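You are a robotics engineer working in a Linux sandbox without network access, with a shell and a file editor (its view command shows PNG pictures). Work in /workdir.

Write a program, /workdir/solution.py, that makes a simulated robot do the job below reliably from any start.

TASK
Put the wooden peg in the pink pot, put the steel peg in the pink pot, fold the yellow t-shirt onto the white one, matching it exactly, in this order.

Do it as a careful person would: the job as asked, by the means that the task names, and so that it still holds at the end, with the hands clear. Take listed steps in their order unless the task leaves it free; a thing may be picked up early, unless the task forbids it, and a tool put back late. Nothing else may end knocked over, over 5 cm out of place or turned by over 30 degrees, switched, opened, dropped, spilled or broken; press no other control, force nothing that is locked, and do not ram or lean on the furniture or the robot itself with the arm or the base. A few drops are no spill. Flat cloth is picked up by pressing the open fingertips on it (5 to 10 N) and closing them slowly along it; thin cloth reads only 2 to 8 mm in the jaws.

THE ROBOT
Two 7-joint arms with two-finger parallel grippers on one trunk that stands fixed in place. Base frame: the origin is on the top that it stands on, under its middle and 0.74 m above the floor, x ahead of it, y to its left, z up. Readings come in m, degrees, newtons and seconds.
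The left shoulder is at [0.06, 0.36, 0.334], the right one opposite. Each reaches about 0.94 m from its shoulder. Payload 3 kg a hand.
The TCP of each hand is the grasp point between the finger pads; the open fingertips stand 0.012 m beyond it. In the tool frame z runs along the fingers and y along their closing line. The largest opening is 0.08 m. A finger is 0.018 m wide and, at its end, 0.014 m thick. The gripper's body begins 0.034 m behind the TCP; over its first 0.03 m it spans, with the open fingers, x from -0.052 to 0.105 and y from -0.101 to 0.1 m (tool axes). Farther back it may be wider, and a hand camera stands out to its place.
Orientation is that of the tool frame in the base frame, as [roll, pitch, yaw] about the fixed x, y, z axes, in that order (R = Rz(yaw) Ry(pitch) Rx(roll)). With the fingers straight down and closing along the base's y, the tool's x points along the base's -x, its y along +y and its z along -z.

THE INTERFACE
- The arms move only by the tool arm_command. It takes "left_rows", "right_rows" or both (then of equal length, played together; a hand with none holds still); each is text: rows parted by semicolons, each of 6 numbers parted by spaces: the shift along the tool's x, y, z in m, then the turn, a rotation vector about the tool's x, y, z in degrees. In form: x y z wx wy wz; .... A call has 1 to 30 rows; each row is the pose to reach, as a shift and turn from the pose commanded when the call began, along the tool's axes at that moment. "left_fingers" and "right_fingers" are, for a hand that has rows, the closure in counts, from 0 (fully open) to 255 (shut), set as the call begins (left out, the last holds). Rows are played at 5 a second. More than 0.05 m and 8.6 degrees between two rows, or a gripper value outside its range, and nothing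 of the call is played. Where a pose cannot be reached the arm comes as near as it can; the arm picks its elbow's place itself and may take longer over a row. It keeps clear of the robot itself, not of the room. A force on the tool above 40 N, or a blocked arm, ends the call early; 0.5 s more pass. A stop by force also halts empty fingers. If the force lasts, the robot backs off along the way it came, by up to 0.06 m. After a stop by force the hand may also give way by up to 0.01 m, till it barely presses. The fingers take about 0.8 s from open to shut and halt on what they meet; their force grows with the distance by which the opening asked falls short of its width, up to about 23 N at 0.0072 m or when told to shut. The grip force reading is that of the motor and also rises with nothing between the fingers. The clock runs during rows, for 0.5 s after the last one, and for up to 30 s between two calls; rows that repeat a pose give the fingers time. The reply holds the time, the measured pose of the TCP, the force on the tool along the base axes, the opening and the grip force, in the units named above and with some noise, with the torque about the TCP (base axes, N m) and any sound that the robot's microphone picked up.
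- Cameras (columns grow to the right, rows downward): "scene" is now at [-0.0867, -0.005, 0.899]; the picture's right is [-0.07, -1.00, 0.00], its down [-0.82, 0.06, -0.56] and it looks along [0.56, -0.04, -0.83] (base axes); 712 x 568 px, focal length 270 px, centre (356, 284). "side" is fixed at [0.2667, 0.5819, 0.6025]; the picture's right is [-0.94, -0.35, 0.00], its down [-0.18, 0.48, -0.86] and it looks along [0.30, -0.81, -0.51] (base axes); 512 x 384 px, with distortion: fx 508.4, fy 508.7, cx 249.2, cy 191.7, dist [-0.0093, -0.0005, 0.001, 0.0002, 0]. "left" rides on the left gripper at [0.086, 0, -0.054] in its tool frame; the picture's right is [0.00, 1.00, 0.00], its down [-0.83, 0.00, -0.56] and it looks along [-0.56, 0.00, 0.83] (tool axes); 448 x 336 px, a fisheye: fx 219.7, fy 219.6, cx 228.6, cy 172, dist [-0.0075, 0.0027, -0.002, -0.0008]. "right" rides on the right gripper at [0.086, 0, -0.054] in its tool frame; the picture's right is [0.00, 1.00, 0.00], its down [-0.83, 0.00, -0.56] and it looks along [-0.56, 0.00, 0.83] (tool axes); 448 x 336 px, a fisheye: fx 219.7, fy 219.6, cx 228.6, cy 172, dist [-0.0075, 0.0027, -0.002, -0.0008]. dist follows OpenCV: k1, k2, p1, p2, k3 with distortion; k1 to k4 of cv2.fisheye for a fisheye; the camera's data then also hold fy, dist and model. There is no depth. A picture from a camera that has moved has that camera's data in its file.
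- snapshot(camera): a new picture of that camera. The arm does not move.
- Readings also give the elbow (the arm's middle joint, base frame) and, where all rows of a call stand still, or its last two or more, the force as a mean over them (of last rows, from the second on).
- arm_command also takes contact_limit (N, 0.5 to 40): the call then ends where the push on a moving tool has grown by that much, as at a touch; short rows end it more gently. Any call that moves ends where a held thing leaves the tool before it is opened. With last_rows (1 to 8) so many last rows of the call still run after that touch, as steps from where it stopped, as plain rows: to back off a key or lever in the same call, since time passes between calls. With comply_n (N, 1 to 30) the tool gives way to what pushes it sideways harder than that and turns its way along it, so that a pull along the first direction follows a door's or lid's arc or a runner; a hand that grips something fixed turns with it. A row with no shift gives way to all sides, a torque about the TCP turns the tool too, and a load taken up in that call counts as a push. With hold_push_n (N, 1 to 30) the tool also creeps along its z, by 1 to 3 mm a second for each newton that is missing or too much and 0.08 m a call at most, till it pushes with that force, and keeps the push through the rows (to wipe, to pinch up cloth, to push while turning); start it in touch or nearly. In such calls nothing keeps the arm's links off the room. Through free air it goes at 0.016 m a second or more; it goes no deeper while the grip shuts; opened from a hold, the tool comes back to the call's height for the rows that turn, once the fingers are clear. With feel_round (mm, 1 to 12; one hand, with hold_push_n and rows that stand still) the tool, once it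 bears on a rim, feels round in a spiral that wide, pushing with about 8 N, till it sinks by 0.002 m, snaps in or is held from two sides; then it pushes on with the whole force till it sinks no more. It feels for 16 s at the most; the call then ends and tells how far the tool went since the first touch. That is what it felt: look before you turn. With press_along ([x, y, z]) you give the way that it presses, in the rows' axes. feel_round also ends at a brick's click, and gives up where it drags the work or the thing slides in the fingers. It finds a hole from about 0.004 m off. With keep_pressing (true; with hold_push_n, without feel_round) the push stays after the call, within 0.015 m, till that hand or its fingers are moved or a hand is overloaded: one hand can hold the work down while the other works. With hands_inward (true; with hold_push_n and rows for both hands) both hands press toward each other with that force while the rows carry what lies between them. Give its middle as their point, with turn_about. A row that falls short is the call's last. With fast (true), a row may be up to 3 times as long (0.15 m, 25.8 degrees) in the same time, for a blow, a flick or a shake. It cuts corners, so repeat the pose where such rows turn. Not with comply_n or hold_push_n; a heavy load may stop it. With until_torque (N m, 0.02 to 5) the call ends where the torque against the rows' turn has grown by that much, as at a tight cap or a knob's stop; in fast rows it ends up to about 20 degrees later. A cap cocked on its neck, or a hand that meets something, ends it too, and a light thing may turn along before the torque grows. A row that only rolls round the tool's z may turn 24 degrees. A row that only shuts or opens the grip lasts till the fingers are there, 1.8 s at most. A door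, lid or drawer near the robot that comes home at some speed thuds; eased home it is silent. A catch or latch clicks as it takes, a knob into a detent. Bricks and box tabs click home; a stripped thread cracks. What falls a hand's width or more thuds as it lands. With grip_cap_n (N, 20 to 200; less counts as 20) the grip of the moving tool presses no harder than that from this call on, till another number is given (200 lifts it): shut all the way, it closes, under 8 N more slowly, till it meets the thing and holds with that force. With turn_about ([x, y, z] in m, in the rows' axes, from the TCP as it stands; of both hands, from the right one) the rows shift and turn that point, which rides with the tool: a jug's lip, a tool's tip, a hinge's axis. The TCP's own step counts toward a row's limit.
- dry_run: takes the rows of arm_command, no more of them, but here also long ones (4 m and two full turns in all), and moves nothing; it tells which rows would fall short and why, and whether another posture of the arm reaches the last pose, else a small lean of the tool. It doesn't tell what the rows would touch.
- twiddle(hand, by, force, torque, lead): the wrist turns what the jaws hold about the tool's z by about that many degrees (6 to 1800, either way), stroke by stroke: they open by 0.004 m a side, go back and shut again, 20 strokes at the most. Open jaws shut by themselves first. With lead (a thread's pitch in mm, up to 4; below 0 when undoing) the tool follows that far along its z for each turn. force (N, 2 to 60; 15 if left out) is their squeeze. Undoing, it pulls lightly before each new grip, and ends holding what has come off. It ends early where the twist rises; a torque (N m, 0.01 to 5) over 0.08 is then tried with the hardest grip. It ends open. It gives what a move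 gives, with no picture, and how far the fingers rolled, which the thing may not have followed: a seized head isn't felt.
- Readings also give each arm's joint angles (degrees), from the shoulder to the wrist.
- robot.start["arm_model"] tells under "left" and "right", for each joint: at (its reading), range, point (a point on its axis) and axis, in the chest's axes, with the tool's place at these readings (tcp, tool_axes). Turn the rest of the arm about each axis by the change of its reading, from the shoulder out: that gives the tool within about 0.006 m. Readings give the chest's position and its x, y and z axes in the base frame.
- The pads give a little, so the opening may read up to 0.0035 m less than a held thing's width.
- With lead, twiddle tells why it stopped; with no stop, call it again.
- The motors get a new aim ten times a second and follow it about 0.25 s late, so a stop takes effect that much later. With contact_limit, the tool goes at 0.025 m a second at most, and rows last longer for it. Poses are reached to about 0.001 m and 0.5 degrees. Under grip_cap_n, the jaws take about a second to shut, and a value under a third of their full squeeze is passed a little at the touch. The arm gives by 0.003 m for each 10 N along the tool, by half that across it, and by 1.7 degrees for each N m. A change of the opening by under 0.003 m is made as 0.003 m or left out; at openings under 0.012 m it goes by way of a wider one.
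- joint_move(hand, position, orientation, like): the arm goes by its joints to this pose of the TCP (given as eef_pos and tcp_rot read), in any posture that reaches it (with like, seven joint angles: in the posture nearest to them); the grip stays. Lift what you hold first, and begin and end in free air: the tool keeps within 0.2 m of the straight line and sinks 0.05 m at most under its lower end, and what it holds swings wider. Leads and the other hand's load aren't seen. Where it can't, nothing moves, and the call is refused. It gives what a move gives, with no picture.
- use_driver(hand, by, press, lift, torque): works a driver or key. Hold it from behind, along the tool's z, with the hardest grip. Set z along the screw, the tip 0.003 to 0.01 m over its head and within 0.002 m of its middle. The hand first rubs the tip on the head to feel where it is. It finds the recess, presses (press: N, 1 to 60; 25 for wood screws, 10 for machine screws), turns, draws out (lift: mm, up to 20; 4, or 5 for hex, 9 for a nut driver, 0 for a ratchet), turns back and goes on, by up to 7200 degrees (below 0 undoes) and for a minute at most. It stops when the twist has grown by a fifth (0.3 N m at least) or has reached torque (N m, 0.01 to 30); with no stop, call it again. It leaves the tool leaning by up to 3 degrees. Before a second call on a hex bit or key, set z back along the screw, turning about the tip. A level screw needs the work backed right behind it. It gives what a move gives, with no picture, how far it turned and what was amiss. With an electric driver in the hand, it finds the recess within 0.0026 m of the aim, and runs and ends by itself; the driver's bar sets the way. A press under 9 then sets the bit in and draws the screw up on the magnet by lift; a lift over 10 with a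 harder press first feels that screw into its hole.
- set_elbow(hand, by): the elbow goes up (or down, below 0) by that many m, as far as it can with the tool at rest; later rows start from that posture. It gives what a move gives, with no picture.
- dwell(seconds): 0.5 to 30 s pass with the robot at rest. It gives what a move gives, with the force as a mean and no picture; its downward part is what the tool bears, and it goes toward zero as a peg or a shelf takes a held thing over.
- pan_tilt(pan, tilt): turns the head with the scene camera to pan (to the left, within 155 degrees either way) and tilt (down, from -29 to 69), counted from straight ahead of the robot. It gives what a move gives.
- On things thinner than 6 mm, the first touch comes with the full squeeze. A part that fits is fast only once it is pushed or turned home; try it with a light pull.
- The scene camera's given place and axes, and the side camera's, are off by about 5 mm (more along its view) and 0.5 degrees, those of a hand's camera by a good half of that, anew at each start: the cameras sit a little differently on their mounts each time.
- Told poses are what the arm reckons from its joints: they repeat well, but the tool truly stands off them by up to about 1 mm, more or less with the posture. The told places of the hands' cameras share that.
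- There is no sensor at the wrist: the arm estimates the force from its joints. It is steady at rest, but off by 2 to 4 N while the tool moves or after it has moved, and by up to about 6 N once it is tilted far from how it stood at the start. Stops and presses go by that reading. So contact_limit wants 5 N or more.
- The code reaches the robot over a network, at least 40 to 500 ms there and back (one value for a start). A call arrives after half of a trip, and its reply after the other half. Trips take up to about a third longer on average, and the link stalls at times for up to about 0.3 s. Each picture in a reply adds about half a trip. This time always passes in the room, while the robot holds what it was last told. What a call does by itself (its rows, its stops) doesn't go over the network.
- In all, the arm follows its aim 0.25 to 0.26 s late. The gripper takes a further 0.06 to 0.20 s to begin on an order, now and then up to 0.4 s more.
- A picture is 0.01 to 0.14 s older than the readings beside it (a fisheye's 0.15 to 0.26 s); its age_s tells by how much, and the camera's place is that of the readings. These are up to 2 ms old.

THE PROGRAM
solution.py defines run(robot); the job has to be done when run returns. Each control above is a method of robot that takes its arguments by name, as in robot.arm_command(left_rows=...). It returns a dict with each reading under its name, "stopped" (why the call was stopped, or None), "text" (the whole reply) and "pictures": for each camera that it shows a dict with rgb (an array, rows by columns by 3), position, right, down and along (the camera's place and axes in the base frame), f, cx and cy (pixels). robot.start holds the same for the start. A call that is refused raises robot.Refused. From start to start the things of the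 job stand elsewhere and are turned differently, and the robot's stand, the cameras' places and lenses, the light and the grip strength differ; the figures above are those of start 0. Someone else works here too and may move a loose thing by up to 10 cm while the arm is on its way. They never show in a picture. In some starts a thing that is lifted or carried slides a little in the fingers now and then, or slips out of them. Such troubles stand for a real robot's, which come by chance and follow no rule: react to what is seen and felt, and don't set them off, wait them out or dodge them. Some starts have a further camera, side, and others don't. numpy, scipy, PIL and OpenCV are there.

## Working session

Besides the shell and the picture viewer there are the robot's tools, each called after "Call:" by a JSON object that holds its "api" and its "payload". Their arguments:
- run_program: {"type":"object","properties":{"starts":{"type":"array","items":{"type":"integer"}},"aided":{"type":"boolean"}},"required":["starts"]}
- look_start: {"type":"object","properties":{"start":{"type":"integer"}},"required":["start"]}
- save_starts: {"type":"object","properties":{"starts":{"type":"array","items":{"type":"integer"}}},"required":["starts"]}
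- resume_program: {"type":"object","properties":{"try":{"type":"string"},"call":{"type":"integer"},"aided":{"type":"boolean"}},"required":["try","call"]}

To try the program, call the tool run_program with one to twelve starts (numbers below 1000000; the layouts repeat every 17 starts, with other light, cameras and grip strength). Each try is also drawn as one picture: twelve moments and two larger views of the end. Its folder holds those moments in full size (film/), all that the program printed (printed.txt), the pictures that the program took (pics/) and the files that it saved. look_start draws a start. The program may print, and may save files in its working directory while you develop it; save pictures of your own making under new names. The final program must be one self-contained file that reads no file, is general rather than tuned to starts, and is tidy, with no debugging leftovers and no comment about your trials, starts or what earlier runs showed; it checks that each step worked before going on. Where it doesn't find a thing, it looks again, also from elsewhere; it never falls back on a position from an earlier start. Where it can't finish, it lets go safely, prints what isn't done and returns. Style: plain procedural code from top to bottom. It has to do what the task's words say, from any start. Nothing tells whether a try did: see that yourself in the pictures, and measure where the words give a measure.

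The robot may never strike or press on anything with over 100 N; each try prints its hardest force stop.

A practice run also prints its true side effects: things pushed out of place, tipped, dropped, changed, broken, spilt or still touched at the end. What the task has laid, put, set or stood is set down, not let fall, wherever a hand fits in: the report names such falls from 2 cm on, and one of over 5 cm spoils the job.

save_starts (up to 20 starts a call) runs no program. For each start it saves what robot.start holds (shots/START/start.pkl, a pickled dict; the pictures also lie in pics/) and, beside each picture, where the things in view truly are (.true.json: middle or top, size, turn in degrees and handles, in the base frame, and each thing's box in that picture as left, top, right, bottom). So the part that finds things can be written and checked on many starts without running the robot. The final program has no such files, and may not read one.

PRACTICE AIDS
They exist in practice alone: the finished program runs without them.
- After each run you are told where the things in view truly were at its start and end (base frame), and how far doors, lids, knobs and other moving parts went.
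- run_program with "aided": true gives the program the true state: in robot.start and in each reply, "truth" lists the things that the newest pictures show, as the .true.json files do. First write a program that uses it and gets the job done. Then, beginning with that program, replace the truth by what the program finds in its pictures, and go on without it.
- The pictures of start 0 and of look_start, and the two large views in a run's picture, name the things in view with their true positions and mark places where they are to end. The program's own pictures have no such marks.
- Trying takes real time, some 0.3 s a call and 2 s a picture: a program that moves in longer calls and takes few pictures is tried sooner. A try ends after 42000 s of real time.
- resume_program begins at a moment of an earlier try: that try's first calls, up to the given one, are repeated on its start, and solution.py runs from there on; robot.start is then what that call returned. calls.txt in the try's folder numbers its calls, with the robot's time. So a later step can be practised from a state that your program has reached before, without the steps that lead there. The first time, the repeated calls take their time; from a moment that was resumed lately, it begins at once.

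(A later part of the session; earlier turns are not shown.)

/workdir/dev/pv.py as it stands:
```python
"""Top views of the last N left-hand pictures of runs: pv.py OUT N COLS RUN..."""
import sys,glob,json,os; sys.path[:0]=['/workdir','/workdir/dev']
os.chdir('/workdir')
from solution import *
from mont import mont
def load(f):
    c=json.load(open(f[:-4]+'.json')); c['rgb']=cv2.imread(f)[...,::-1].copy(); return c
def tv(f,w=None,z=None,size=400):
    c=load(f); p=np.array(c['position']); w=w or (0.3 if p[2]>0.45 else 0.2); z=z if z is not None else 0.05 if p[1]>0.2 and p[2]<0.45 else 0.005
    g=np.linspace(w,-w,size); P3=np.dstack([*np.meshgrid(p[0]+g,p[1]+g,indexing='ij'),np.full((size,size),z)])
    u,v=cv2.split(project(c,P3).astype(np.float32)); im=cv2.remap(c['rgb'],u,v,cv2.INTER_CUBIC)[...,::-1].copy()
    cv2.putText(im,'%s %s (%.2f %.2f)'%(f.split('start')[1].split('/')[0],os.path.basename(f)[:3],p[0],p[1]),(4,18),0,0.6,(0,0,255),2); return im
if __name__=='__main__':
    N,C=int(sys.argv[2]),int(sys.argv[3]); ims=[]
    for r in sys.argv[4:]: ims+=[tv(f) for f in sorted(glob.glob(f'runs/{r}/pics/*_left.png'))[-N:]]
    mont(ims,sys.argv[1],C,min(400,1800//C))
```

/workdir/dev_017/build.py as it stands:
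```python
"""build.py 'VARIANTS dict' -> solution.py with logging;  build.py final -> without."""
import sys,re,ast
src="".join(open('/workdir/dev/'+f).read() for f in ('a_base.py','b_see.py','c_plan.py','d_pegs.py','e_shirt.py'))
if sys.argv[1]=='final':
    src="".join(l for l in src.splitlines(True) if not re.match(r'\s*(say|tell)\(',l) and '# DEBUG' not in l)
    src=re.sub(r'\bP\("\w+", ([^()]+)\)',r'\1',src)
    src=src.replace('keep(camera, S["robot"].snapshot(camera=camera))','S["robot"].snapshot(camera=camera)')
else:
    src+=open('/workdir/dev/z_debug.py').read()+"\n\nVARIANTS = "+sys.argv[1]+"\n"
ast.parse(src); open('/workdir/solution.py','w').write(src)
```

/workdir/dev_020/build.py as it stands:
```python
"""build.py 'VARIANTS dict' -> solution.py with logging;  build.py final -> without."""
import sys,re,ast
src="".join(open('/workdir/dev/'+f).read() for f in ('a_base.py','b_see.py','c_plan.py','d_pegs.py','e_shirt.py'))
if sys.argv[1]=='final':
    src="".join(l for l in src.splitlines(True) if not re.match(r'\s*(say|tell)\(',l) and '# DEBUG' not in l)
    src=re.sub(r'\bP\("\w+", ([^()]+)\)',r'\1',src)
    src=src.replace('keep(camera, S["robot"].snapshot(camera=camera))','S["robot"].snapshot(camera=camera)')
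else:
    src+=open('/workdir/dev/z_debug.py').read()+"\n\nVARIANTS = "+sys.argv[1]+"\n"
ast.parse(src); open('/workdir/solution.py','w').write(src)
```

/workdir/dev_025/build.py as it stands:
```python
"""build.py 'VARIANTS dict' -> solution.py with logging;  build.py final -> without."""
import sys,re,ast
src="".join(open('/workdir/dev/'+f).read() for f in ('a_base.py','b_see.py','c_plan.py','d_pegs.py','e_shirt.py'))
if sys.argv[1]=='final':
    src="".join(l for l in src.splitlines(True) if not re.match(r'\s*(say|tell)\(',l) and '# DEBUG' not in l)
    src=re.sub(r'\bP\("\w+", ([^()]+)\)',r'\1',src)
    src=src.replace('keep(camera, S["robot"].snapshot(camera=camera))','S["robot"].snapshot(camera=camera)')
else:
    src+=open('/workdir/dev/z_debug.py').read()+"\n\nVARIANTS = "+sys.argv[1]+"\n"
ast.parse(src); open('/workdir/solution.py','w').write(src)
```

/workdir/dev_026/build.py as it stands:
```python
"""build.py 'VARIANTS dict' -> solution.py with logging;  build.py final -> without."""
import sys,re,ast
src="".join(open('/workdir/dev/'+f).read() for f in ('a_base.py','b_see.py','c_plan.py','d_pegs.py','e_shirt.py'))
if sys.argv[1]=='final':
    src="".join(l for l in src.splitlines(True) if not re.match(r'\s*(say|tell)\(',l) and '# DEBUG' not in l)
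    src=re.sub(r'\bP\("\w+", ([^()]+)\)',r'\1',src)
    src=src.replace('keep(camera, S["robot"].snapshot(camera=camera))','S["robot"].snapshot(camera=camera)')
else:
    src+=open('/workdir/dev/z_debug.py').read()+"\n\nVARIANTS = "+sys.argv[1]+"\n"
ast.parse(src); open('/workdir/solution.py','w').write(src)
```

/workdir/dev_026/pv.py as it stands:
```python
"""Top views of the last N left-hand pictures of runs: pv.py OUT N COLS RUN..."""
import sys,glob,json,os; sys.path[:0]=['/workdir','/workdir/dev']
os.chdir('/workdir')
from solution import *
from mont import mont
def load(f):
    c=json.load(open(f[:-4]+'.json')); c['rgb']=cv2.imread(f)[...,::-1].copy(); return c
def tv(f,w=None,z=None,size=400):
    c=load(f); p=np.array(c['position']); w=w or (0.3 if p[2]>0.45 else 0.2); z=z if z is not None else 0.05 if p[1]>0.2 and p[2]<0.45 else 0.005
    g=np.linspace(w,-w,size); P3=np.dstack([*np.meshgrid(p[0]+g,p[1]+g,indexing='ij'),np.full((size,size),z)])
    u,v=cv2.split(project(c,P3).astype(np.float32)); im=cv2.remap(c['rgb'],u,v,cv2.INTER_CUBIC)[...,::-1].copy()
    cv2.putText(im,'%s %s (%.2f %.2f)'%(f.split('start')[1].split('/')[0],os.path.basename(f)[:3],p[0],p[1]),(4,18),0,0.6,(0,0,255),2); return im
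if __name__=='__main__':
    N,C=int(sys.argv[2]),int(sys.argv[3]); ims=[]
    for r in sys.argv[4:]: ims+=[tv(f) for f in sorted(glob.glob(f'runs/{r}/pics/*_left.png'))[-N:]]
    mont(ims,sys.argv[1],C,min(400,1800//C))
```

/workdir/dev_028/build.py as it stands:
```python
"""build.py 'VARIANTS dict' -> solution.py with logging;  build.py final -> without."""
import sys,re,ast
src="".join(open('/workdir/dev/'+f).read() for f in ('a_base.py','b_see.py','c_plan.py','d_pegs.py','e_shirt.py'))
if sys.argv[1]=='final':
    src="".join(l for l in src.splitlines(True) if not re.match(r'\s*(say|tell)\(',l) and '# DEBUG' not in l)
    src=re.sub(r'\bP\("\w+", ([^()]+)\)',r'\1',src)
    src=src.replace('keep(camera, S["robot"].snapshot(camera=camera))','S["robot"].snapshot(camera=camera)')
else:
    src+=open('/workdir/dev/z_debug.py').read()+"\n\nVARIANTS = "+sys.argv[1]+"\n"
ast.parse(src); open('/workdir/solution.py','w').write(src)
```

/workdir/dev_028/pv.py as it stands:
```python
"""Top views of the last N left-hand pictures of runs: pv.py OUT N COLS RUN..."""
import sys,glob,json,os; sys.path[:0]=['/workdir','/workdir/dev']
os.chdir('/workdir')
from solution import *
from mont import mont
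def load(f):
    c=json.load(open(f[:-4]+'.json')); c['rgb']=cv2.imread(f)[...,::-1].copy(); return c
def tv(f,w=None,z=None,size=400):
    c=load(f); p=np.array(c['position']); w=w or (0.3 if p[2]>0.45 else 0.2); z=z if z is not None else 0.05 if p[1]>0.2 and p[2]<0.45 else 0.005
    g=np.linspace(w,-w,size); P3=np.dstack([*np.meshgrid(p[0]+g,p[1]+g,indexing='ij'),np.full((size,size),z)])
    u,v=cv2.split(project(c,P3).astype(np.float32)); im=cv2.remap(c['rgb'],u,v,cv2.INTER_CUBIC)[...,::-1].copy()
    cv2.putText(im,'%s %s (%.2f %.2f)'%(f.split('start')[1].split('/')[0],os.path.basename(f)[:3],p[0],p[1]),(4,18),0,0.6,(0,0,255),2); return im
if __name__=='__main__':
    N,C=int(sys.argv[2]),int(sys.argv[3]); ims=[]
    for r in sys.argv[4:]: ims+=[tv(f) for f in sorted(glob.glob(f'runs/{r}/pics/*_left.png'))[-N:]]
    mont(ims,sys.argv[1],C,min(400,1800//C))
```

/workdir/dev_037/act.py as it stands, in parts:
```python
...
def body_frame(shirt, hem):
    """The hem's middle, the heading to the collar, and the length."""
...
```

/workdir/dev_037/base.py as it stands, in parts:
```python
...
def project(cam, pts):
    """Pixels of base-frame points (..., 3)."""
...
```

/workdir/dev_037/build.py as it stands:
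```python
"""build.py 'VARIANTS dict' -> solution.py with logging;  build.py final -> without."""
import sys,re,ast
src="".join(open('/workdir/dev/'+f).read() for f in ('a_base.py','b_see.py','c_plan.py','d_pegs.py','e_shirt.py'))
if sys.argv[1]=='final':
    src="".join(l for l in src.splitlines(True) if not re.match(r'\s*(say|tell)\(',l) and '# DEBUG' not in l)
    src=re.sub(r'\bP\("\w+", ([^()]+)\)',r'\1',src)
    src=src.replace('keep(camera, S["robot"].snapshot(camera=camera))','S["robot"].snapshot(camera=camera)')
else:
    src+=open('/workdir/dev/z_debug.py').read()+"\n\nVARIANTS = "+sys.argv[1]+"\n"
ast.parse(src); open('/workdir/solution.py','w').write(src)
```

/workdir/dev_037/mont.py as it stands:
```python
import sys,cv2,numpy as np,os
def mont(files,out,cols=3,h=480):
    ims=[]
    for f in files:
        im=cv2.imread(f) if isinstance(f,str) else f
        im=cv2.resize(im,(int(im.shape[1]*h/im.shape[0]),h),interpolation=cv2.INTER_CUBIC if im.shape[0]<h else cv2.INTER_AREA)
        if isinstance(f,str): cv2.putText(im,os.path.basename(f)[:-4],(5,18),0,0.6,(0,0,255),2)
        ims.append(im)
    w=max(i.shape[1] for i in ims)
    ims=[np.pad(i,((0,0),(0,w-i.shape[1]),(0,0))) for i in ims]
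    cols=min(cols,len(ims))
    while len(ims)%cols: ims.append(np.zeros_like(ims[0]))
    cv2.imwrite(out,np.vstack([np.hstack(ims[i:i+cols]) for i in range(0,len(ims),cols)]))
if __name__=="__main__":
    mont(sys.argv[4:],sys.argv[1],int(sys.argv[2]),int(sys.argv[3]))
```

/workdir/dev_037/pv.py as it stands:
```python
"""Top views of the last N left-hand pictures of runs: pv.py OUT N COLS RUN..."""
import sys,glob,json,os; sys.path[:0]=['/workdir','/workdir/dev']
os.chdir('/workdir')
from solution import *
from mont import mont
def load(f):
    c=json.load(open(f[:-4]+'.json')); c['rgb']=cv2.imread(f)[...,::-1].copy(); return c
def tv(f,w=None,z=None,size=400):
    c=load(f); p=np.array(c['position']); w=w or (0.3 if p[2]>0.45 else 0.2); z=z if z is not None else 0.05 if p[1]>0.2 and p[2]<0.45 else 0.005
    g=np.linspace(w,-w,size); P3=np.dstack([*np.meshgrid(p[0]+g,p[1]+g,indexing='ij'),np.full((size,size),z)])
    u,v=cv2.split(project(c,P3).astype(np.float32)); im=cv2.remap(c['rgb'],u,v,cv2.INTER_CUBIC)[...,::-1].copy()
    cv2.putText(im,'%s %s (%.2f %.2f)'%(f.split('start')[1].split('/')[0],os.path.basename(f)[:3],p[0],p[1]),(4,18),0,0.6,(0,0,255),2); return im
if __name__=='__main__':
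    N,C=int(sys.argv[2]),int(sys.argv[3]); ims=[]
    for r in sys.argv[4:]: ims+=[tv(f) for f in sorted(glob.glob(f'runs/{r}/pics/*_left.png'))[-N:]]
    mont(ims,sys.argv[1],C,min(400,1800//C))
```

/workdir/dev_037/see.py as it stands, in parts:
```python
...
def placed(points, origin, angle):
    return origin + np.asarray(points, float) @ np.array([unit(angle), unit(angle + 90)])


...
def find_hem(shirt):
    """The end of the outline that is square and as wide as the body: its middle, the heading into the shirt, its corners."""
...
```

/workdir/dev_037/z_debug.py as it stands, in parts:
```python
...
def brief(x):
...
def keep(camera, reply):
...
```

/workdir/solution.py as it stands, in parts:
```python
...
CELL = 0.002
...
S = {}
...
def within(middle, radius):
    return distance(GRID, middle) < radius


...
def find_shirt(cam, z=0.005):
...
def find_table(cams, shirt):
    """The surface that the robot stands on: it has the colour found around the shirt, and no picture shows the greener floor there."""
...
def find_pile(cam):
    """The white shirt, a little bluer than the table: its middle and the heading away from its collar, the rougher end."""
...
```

View /workdir/v/m.png

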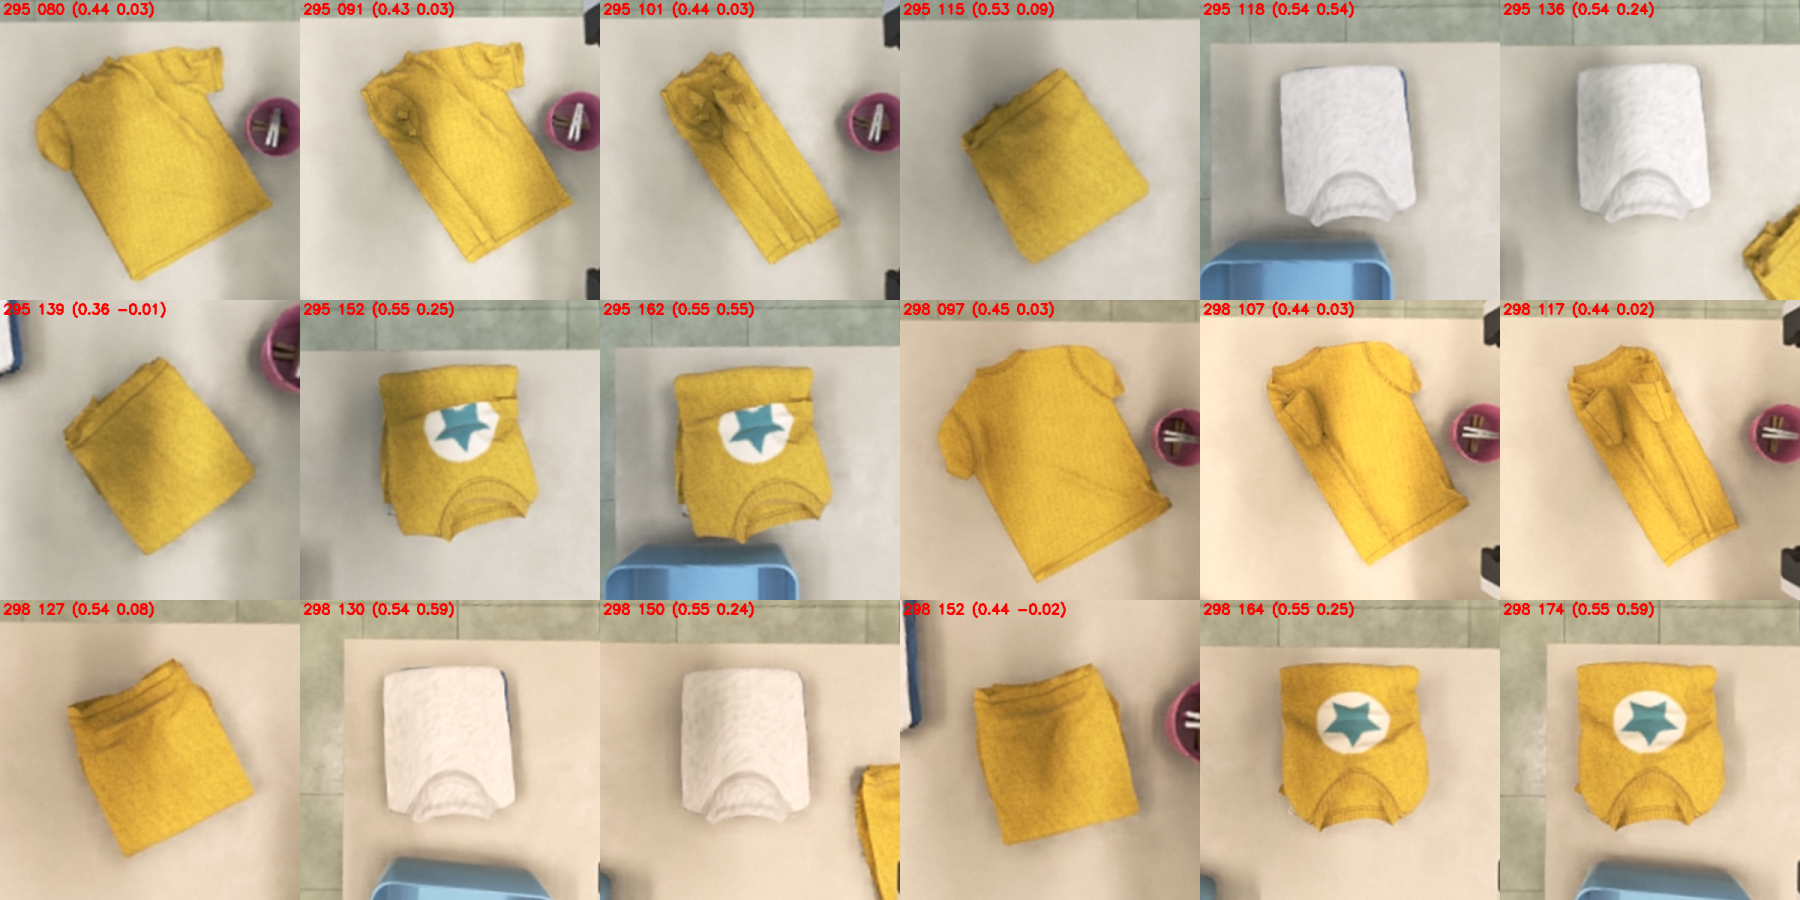

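```bash
cd /workdir; ls runs/037_start304/film; awk '$1>=78 && $1<=100' runs/037_start304/calls.txt | tr '\n' ';'; echo; grep -h "resync" runs/0[12]*_start{15,32,49,66,83,100,117,134,151,219,253,270,287}/log.txt 2>/dev/null | cut -c1-330 | grep -v "as much as was asked" | tail -14; cat > dev/t30.py <<'E'
import sys,glob,os; sys.path[:0]=['/workdir','/workdir/dev']
os.system("cd /workdir; cp solution.py /tmp/keep.py; python3 dev/build.py '{}'; cp solution.py dev/dbg.py; cp /tmp/keep.py solution.py")
import dbg as M
from dbg import *
import json
def load(f):
    c=json.load(open(f[:-4]+'.json')); c['rgb']=cv2.imread(f)[...,::-1].copy(); return c
M.say=lambda *a:print('    ',*map(brief,a))
r='/workdir/runs/037_start303/pics/'
cams=[load(r+'002_left.png'),load(r+'003_right.png')]
S['near']=within(np.array([0.3,0]),0.65); sh=find_shirt(cams[0]); S['table']=find_table(cams,sh); print(S['table'].sum()*CELL**2)
for n in ('002_left','003_right','120_left','122_left','124_left','127_left','146_left','148_left','150_left','160_left'):
    print(n); print(brief(find_pile(load(r+n+'.png'))))
E
python3 dev/t30.py
```

```text
00_0s.png
01_26s.png
02_53s.png
03_75s.png
04_101s.png
05_134s.png
06_163s.png
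07_207s.png
08_260s.png
09_325s.png
10_405s.png
11_480s.png
78 149.9 s arm_command;79 153.0 s arm_command;80 153.1 s snapshot;81 157.0 s arm_command;82 159.3 s joint_move;83 162.9 s arm_command;84 163.7 s arm_command;85 164.4 s arm_command;86 167.5 s arm_command;87 169.9 s arm_command;88 172.8 s arm_command;89 173.6 s joint_move;90 173.7 s snapshot;91 177.5 s arm_command;92 180.0 s joint_move;93 183.7 s arm_command;94 184.4 s arm_command;95 185.2 s arm_command;96 188.3 s arm_command;97 190.7 s arm_command;98 193.6 s arm_command;99 193.6 s snapshot;100 200.5 s arm_command;
   resync right [0.000 -0.0010 0.038 -0.173 -0.100 -0.200] stopped in row 5 (left hand): the force on the tool passed its limit at 65 N (the readings are from after the stop); the commanded pose is now the measured one [left joints allow a turn about the tool's z of: [50.0, -210.0]]
   resync left [0.191 0.119 -0.278 -94 18 0.000] None [right hand out of reach, approached as far as the arm can: row 3 (row 3: the arm would meet the other arm; short by 0.034 m and 0.0 degrees)]
   resync right [-0.020 0.588 -0.125 0.000 0.500 5] None [right hand out of reach, approached as far as the arm can: row 3 (row 3: the arm would meet the other arm; short by 0.034 m and 0.0 degrees)]
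   resync left [-0.068 -0.057 0.106 35 -7 1.700] stopped in row 15 (right hand): the force on the tool passed its limit at 49 N (the readings are from after the stop) (hand on the other arm); the commanded pose is now the measured one [right hand out of reach, approached as far as the arm can: row 15 (row 15: the arm would meet 
   resync right [0.143 -0.259 0.029 -6 -5 -1.198] stopped in row 15 (right hand): the force on the tool passed its limit at 49 N (the readings are from after the stop) (hand on the other arm); the commanded pose is now the measured one [right hand out of reach, approached as far as the arm can: row 15 (row 15: the arm would meet
   resync left [0.000 0.013 -0.0010 -0.700 -0.300 1.100] stopped in row 3 (right hand): the force on the tool passed its limit at 43 N (the readings are from after the stop) (hand on the other arm); the commanded pose is now the measured one [right hand out of reach, approached as far as the arm can: row 2 (row 2: the arm would 
   resync right [0.141 -0.233 0.023 -8 -7 3] stopped in row 3 (right hand): the force on the tool passed its limit at 43 N (the readings are from after the stop) (hand on the other arm); the commanded pose is now the measured one [right hand out of reach, approached as far as the arm can: row 2 (row 2: the arm would meet the oth
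   resync left [0.0010 0.005 0.040 0.524 0.500 -0.900] stopped in row 5 (left hand): the force on the tool passed its limit at 56 N (the readings are from after the stop); the commanded pose is now the measured one [left joints allow a turn about the tool's z of: [60.0, -280.0]]
   resync right [-0.0010 -0.0020 0.036 0.024 -0.300 -0.300] stopped in row 5 (left hand): the force on the tool passed its limit at 56 N (the readings are from after the stop); the commanded pose is now the measured one [left joints allow a turn about the tool's z of: [60.0, -280.0]]
   resync left [0.187 -0.070 -0.126 -0.100 -0.200 0.000] None [left hand out of reach, approached as far as the arm can: row 2 (row 2: the arm would meet the other arm; short by 0.005 m and 0.0 degrees)]
   resync right [-0.028 0.593 -0.126 0.100 0.400 4] None [left hand out of reach, approached as far as the arm can: row 2 (row 2: the arm would meet the other arm; short by 0.005 m and 0.0 degrees)]
   resync left [-0.0010 0.0010 0.014 -0.100 0.087 0.158] stopped in row 1 (left hand): the force on the tool passed its limit at 40 N (the readings are from after the stop); the commanded pose is now the measured one [left joints allow a turn about the tool's z of: [20.0, -70.0]]
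   resync left [0.020 0.020 -0.105 -0.200 -4 -0.009] None [left hand out of reach, approached as far as the arm can: row 5 (row 5: the arm would meet the robot's body; short by 0.011 m and 0.0 degrees)]
   resync right [0.007 0.007 -0.105 0.000 -0.300 0.000] None [left hand out of reach, approached as far as the arm can: row 5 (row 5: the arm would meet the robot's body; short by 0.011 m and 0.0 degrees)]Traceback (most recent call last):
  File "/workdir/dev/t30.py", line 11, in <module>
    S['near']=within(np.array([0.3,0]),0.65); sh=find_shirt(cams[0]); S['table']=find_table(cams,sh); print(S['table'].sum()*CELL**2)
                                                                                 ~~~~~~~~~~^^^^^^^^^
  File "/workdir/dev/dbg.py", line 380, in find_table
    ring = morph(shirt["mask"], cv2.MORPH_DILATE, 0.07) & ~morph(shirt["mask"], cv2.MORPH_DILATE, 0.03)
                 ~~~~~^^^^^^^^
TypeError: 'NoneType' object is not subscriptable
```

```bash
cd /workdir; cat > dev/t31.py <<'E'
import sys,glob,os; sys.path[:0]=['/workdir','/workdir/dev']
from pv import *
def crop(c,o,a,s0,s1,z,res=0.001,w=0.25):
    A,B=np.meshgrid(np.arange(s1,s0,-res),np.arange(w,-w,-res),indexing='ij')
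    u,v=cv2.split(project(c,np.dstack([placed(np.dstack([A,B]),o,a),np.full(A.shape,z)])).astype(np.float32))
    return cv2.remap(c['rgb'],u,v,cv2.INTER_CUBIC)[...,::-1].copy()
def f(r):
    S['near']=within(np.array([0.35,0.1]),0.7); fs=sorted(glob.glob(f'runs/{r}/pics/*_left.png'))[2:]; cams=[load(f) for f in fs]
    i=[i for i,c in enumerate(cams) if 0.48<c['position'][2]<0.52]; i0=i[0]-1
    s=find_shirt(cams[i0]); o,a,l=body_frame(s,find_hem(s))
    ims=[crop(cams[i0],o,a,-0.02,0.46,0.005),crop(cams[i[-1]],o,a,-0.02,0.46,0.01,w=0.12),crop(cams[i[-1]+1],o,a,0.18,0.46,0.015,0.00058334,0.12)]
    p=cams[-1]['position']; ims.append(crop(cams[-1],np.array(p[:2]),0,-0.14,0.14,0.05,0.00058334,0.13)[::-1,::-1])
    m=np.hstack([cv2.resize(x,(int(x.shape[1]*440/x.shape[0]),440)) for x in ims]); cv2.putText(m,r+' %.3f'%l,(4,18),0,0.6,(0,0,255),2); return m
from multiprocessing import Pool
cv2.setNumThreads(1)
ms=Pool(2).map(f,sys.argv[1:]); w=min(m.shape[1] for m in ms); cv2.imwrite('v/m.png',np.vstack([m[:,:w] for m in ms]))
E
python3 dev/t31.py 037_start295 028_start263 037_start301 037_start298
```

```text
(no output)
```

View /workdir/v/m.png

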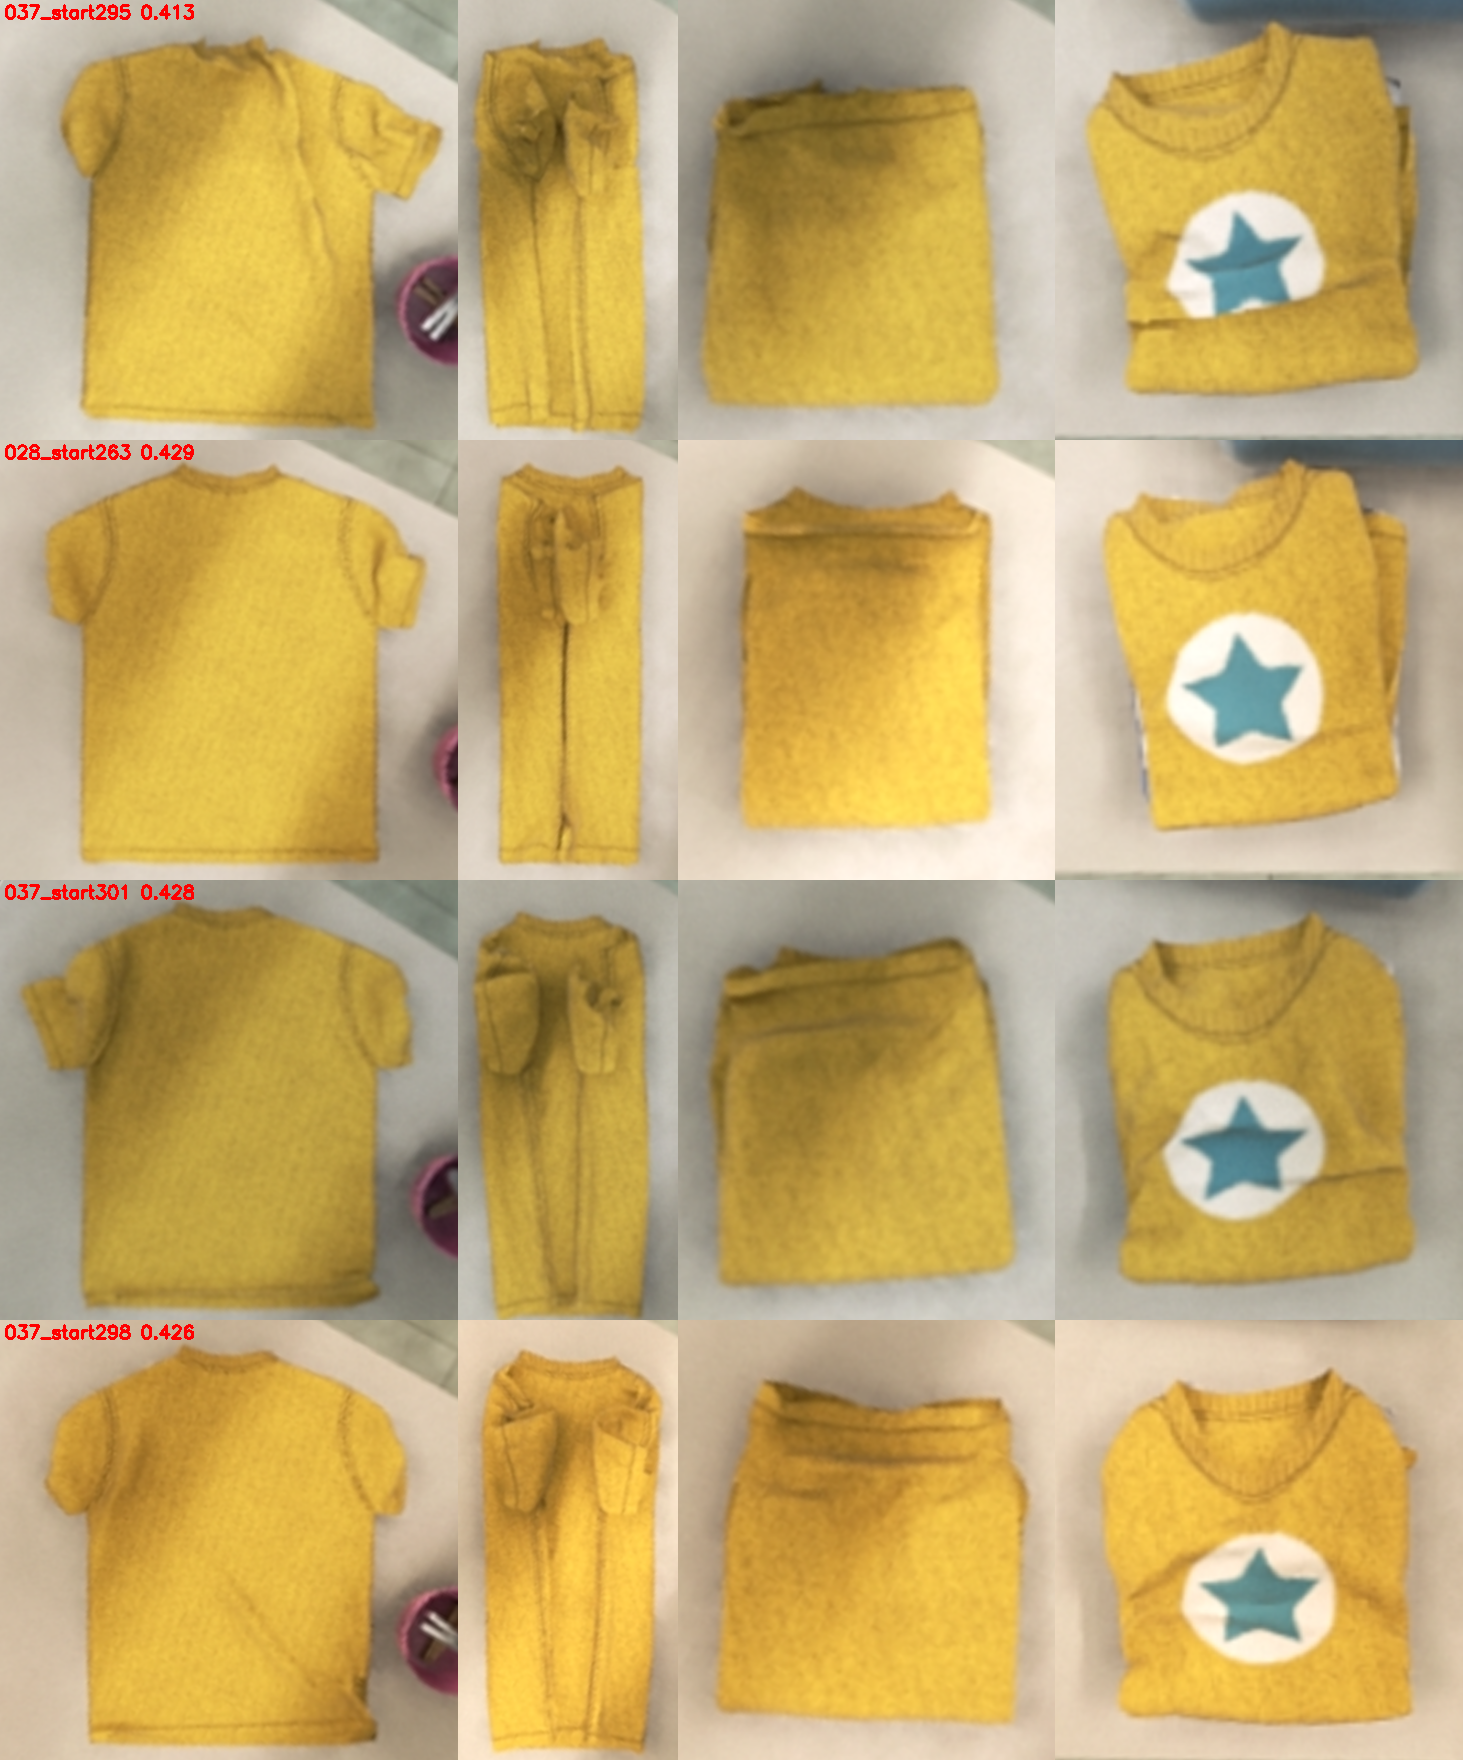

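```bash
cd /workdir; ls; wc -l dev/a_base.py dev/b_see.py dev/c_plan.py dev/d_pegs.py dev/e_shirt.py dev/z_debug.py solution.py; cat dev/a_base.py
```

```text
dev
dev_015
dev_017
dev_020
dev_021
dev_025
dev_026
dev_028
dev_037
pics
runs
shots
solution.py
start0
v
   293 dev/a_base.py
   274 dev/b_see.py
   119 dev/c_plan.py
   108 dev/d_pegs.py
   422 dev/e_shirt.py
    57 dev/z_debug.py
  1178 solution.py
  2451 total
"""Puts two pegs in a pot, then folds a t-shirt and lays it on a pile of folded ones.

A hand's pose is [x, y, z, yaw, pitch, roll] in the base frame: fingers down, closing along yaw + 90,
the fingertips leaning toward yaw by pitch and to its left by roll. Lengths are in m, angles in degrees.
"""
import cv2
import numpy as np
from scipy import ndimage
from scipy.spatial.transform import Rotation

HANDS = ("left", "right")
SIDE = {"left": 1, "right": -1}
SHOULDER = {"left": np.array([0.06, 0.36]), "right": np.array([0.06, -0.36])}
MAST = np.zeros(2)
CAMERA = np.array([0.086, 0, -0.054])
WRIST = 0.21
TIP = 0.012

POT_RADIUS, POT_TOP = 0.055, 0.051
PEG_SIZE = np.array([0.072, 0.017, 0.016])
PILE_SIZE, PILE_TOP = np.array([0.229, 0.189]), 0.042
PILE_OUTLINE = [(0.108, 0), (0.103, 0.07), (0.09, 0.083), (0, 0.088), (-0.083, 0.09), (-0.094, 0.06), (-0.104, 0.042), (-0.097, 0)]
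SHIRT_LENGTH, SHIRT_WIDTH, SLEEVE_SPAN = 0.425, 0.312, 0.452
SHIRT_OUTLINE = [(0, 0.159), (0.255, 0.161), (0.26, 0.195), (0.32, 0.196), (0.378, 0.167), (0.43, 0.05), (0.417, 0)]
FLAW_LIMITS = np.array([0.0008, 0.0006, 0.0045, 0.0017])
HEM_GRIP = 0.142
PACKET_GRIP = 0.071
FOLD_BITE = 0.042
CREASES = (0.081, 0.089)
BULGE = np.array([0.02, 0.015])

CELL = 0.002
GRID = np.stack(np.meshgrid(np.arange(-0.2, 1.0, CELL), np.arange(-0.9, 1.0, CELL), indexing="ij"), -1)

S = {}


# ---------------------------------------------------------------- geometry

def other(hand):
    return HANDS[1 - HANDS.index(hand)]


def unit(angle):
    return np.array([np.cos(np.radians(angle)), np.sin(np.radians(angle))])


def heading(vector):
    return np.degrees(np.arctan2(vector[1], vector[0]))


def wrap(angle, period=360.0):
    return (angle + period / 2) % period - period / 2


def distance(a, b):
    return np.linalg.norm(np.asarray(a)[..., :2] - np.asarray(b)[..., :2], axis=-1)


def local(points, origin, angle):
    """Points as (along, to the left of) a heading."""
    return (points - origin) @ np.array([unit(angle), unit(angle + 90)]).T


def placed(points, origin, angle):
    return origin + np.asarray(points, float) @ np.array([unit(angle), unit(angle + 90)])


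def mirrored(points):
    return [(s, side * t) for s, t in points for side in (1, -1)]


def span(points, axis, at, half=0.006):
    """Least and greatest of one coordinate, among the points whose other one is nearest to a value."""
    off = np.abs(points[:, 1 - axis] - at)
    values = points[off < off.min() + half, axis]
    return np.array([values.min(), values.max()])


def box_of(points, angle, search):
    """The tightest rectangle near a heading: middle, heading, [length, width]."""
    boxes = [(a, *np.percentile(local(points, 0, a), [1.5, 98.5], axis=0)) for a in angle + np.arange(-search, search + 1.0)]
    angle, low, high = min(boxes, key=lambda box: np.prod(box[2] - box[1]))
    return placed((low + high) / 2, 0, angle), angle, (high - low) / 0.97


def axes(pose):
    return Rotation.from_euler("ZYX", [pose[3], -pose[4], pose[5]], degrees=True).as_matrix() @ np.diag([-1.0, 1.0, -1.0])


def lean(yaw, toward, angle):
    """Pitch and roll that lean the fingertips toward a heading."""
    return angle * unit(toward - yaw)


def eased(poses, nearest=0.345):
    """The hands' poses, leaned so that no wrist is too near its shoulder or too far from it. Close hands give way together."""
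    leaned = {h: np.array(pose, float) for h, pose in poses.items()}
    for hand, pose in poses.items():
        wrist = distance(pose[:3] - WRIST * axes(pose)[:, 2], SHOULDER[hand])
        excess = wrist - np.clip(wrist, nearest, 0.76 - max(0, pose[2] - 0.15) ** 2)
        angle = np.degrees(np.arcsin(np.clip(excess / WRIST, -0.45, 0.6)))
        for h in poses:
            if h == hand or excess < 0 and distance(poses[h], pose) < 0.2:
                leaned[h][4:] += lean(poses[h][3], heading(pose[:2] - SHOULDER[hand]), angle)
    return leaned


def wound(hand, yaw, place):
    """The yaw plus the whole turns that bring the last joint nearest to the middle of its range."""
    middle = heading(place[:2] - SHOULDER[hand]) - SIDE[hand] * 45
    return middle + wrap(yaw - middle)


def twist_cost(hand, yaw, place):
    """By how much the last joint would pass the safe part of its range."""
    return max(0, abs(yaw - heading(place[:2] - SHOULDER[hand]) + SIDE[hand] * 45) - 143)


def outward_yaws(across):
    return {"left": across - 180, "right": across}


def pair(middle, across, half, z, tilt=0):
    """Both hands side by side, cameras outward; across is the heading from the right hand to the left."""
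    return eased({h: [*(middle + SIDE[h] * half * unit(across)), z, yaw, *lean(yaw, across - 90, tilt)]
                  for h, yaw in outward_yaws(across).items()})


def camera_pose(hand, place, height, yaw):
    """The pose, at about that yaw, in which the hand's camera looks down on a place with the wrist clear of the robot."""
    def crowding(turn):
        wrist = place + 0.135 * unit(yaw + turn)
        return max(0, 0.26 - distance(wrist, SHOULDER[other(hand)]), 0.22 - distance(wrist, MAST)) + 1e-4 * abs(turn)

    pose = np.array([*place, height, wound(hand, yaw + min(range(-180, 180, 15), key=crowding), place), -21, 0])
    pose[:3] -= axes(pose) @ CAMERA
    return eased({hand: pose})[hand]


# ---------------------------------------------------------------- moving

def measured(hand):
    reply = S["reply"]
    turn = Rotation.from_euler("xyz", reply[hand + "_tcp_rot"], degrees=True).as_matrix() @ np.diag([-1.0, 1.0, -1.0])
    yaw, pitch, roll = Rotation.from_matrix(turn).as_euler("ZYX", degrees=True)
    place = np.array(reply[hand + "_eef_pos"], float)
    near = heading(place[:2] - SHOULDER[hand]) + SIDE[hand] * reply[hand + "_joint angles"][6]
    return np.array([*place, near + wrap(yaw - near), -pitch, roll])


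def jaws(hand):
    return S["reply"][hand + "_gripper_width"]


def note(reply):
    """Keeps the reply; a hand that stopped or fell short goes on from where it is."""
    S["reply"] = reply
    trace(reply)  # DEBUG
    for hand in HANDS:
        now = measured(hand)
        off = np.abs(now - S["aim"][hand])
        slack = 3 if now[2] < 0.09 else 1
        if reply.get("stopped") and hand in S["moving"] or off[:3].max() > 0.004 * slack or off[3:].max() > 1.8 * slack:
            say("   resync", hand, (now - S["aim"][hand]).round(3), reply.get("stopped"), remarks(reply))
            S["aim"][hand] = now


def between(hand, a, b, part, swing):
    """The pose part of the way from a to b; with swing, on an arc about the shoulder."""
    pose = a + (b - a) * part
    if swing:
        first, last = heading(a[:2] - SHOULDER[hand]), heading(b[:2] - SHOULDER[hand])
        radius = distance(a, SHOULDER[hand]) * (1 - part) + distance(b, SHOULDER[hand]) * part
        pose[:2] = SHOULDER[hand] + unit(first + part * wrap(last - first)) * radius
    return pose


def rows_to(legs, speed=0.22, after=None, swing=False):
    """Rows of poses, five a second, through the legs; rows and legs are lists of {hand: pose}."""
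    rows = list(after or [])
    for leg in legs:
        start = rows[-1] if rows else S["aim"]
        at = lambda part: {h: between(h, start[h], np.array(leg[h], float), part, swing) for h in leg}
        steps = 10 * np.diff([list(at(part).values()) for part in np.linspace(0, 1, 11)], axis=0)
        seconds = max(0.2, np.linalg.norm(steps[..., :3], axis=-1).max() / speed, np.linalg.norm(steps[..., 3:], axis=-1).max() / 38)
        count = int(np.ceil(seconds * 5 - 1e-6))
        rows += [at(k / count) for k in range(1, count + 1)]
    return rows


def rows_in_place(hands, count, shift=None):
    """Rows that give the jaws time, with a small shift in the first two."""
    offset = lambda h, k: (shift[h] if shift else np.zeros(3)) * min(1, k / 2) + [0, 0, 0.0003 * (1 - k % 2)]
    return [{h: S["aim"][h] + [*offset(h, k), 0, 0, 0] for h in hands} for k in range(1, count + 1)]


def as_arguments(rows):
    """Rows as the robot takes them: text, in the axes of each tool as it stands."""
    arguments = {}
    for hand in rows[0]:
        origin, back = S["aim"][hand], axes(S["aim"][hand]).T
        steps = [(*back @ (row[hand] - origin)[:3], *Rotation.from_matrix(back @ axes(row[hand])).as_rotvec(degrees=True)) for row in rows]
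        arguments[hand + "_rows"] = "; ".join("%.5f %.5f %.5f %.3f %.3f %.3f" % step for step in steps)
    return arguments


def in_reach(legs):
    """Whether the arms can follow the legs without meeting each other or their limits."""
    reply = S["robot"].dry_run(**as_arguments(rows_to(legs, 0.245)[:30]))
    say("   dry", reply["text"][:150])
    return "fall short" not in reply["text"]


def play(rows, opening=None, **options):
    """Plays rows in as few calls as may be. False if the robot stopped them."""
    S["moving"] = list(rows[0])
    while rows:
        count = min(30, len(rows))
        while count > 1 and any(abs(row[h][3] - S["aim"][h][3]) > 165 for row in rows[:count] for h in row):
            count -= 1
        fingers = {hand + "_fingers": int(round(255 * (1 - opening / 0.08))) for hand in rows[0] if opening is not None}
        reply = S["robot"].arm_command(**as_arguments(rows[:count]), **fingers, **options)
        end = rows[count - 1]
        S["aim"].update(end)
        note(reply)
        if reply["stopped"]:
            return False
        rows = rows[count:]
        if rows and any(S["aim"][h] is not end[h] for h in end):
            rows = rows_to(rows[:1]) + rows[1:]
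    return True


def move(legs, opening=None, speed=0.22, **options):
    return play(rows_to(legs, speed), opening, **options)


def shifted(hands, shift, up):
    return {h: S["aim"][h] + [*shift, up, 0, 0, 0] for h in hands}


def arrived(goals):
    return all(np.linalg.norm(measured(h)[:3] - pose[:3]) < 0.01 for h, pose in goals.items())


def unwind(hand, pose):
    """Goes to a pose by the joints, into the plain posture that has the elbow over the line from shoulder to wrist."""
    wrist = (pose[:3] - WRIST * axes(pose)[:, 2])[:2] - SHOULDER[hand]
    upper, elbow, lower = (np.interp(np.linalg.norm(wrist), [0.33, 0.76], ends) for ends in ((-12, 50), (166, 75), (27, 60)))
    like = [-SIDE[hand] * heading(wrist), upper, 0, elbow, 0, lower, np.clip(SIDE[hand] * (pose[3] - heading(wrist)), -205, 115)]
    turn = Rotation.from_matrix(axes(pose)).as_euler("xyz", degrees=True)
    try:
        reply = S["robot"].joint_move(hand=hand, position=pose[:3].tolist(), orientation=turn.tolist(), like=np.array(like).tolist())
    except S["robot"].Refused:
        say("   refused", hand, pose, __import__("sys").exc_info()[1])
        return
    say("   unwind", hand, S["reply"][hand + "_joint angles"], reply[hand + "_joint angles"])
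    S["aim"][hand], S["moving"] = pose, [hand]
    note(reply)


def travel(goals, opening=None, askew=32):
    """Through free air. Arms that are in each other's way go in turn; high up, an elbow that swung aside is set straight."""
    goals = {h: np.array(pose, float) for h, pose in goals.items()}
    play(rows_to([goals], swing=True), opening)
    for again in (False, True):
        for hand in sorted(goals, key=SIDE.get):
            swung = not again and abs(S["reply"][hand + "_joint angles"][2]) > askew
            if min(goals[hand][2], S["aim"][hand][2]) > 0.165 and (swung or not arrived({hand: goals[hand]})):
                unwind(hand, goals[hand])
            if not arrived({hand: goals[hand]}):
                play(rows_to([{hand: goals[hand]}], swing=True), opening)
    return arrived(goals)


def parked(hand, work=None):
    """A pose ahead of the hand's shoulder, or farther out if the other hand works near that shoulder."""
    outward = 25 if work is not None and distance(work, SHOULDER[hand]) < 0.32 else -5
    return np.array([*SHOULDER[hand] + 0.42 * unit(SIDE[hand] * outward), 0.3, S["aim"][hand][3], 0, 0])


def snap(camera):
    return keep(camera, S["robot"].snapshot(camera=camera))["pictures"][camera]


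def look(hand, place, height, yaw):
    """A picture from over a place, with the other arm out of the way."""
    if distance(S["aim"]["left"], S["aim"]["right"]) < 0.2:
        travel({other(hand): parked(other(hand), place)})
    travel({hand: camera_pose(hand, place, height, yaw), other(hand): parked(other(hand), place)}, 0.08)
    S["last look"] = snap(hand)
    return S["last look"]
```

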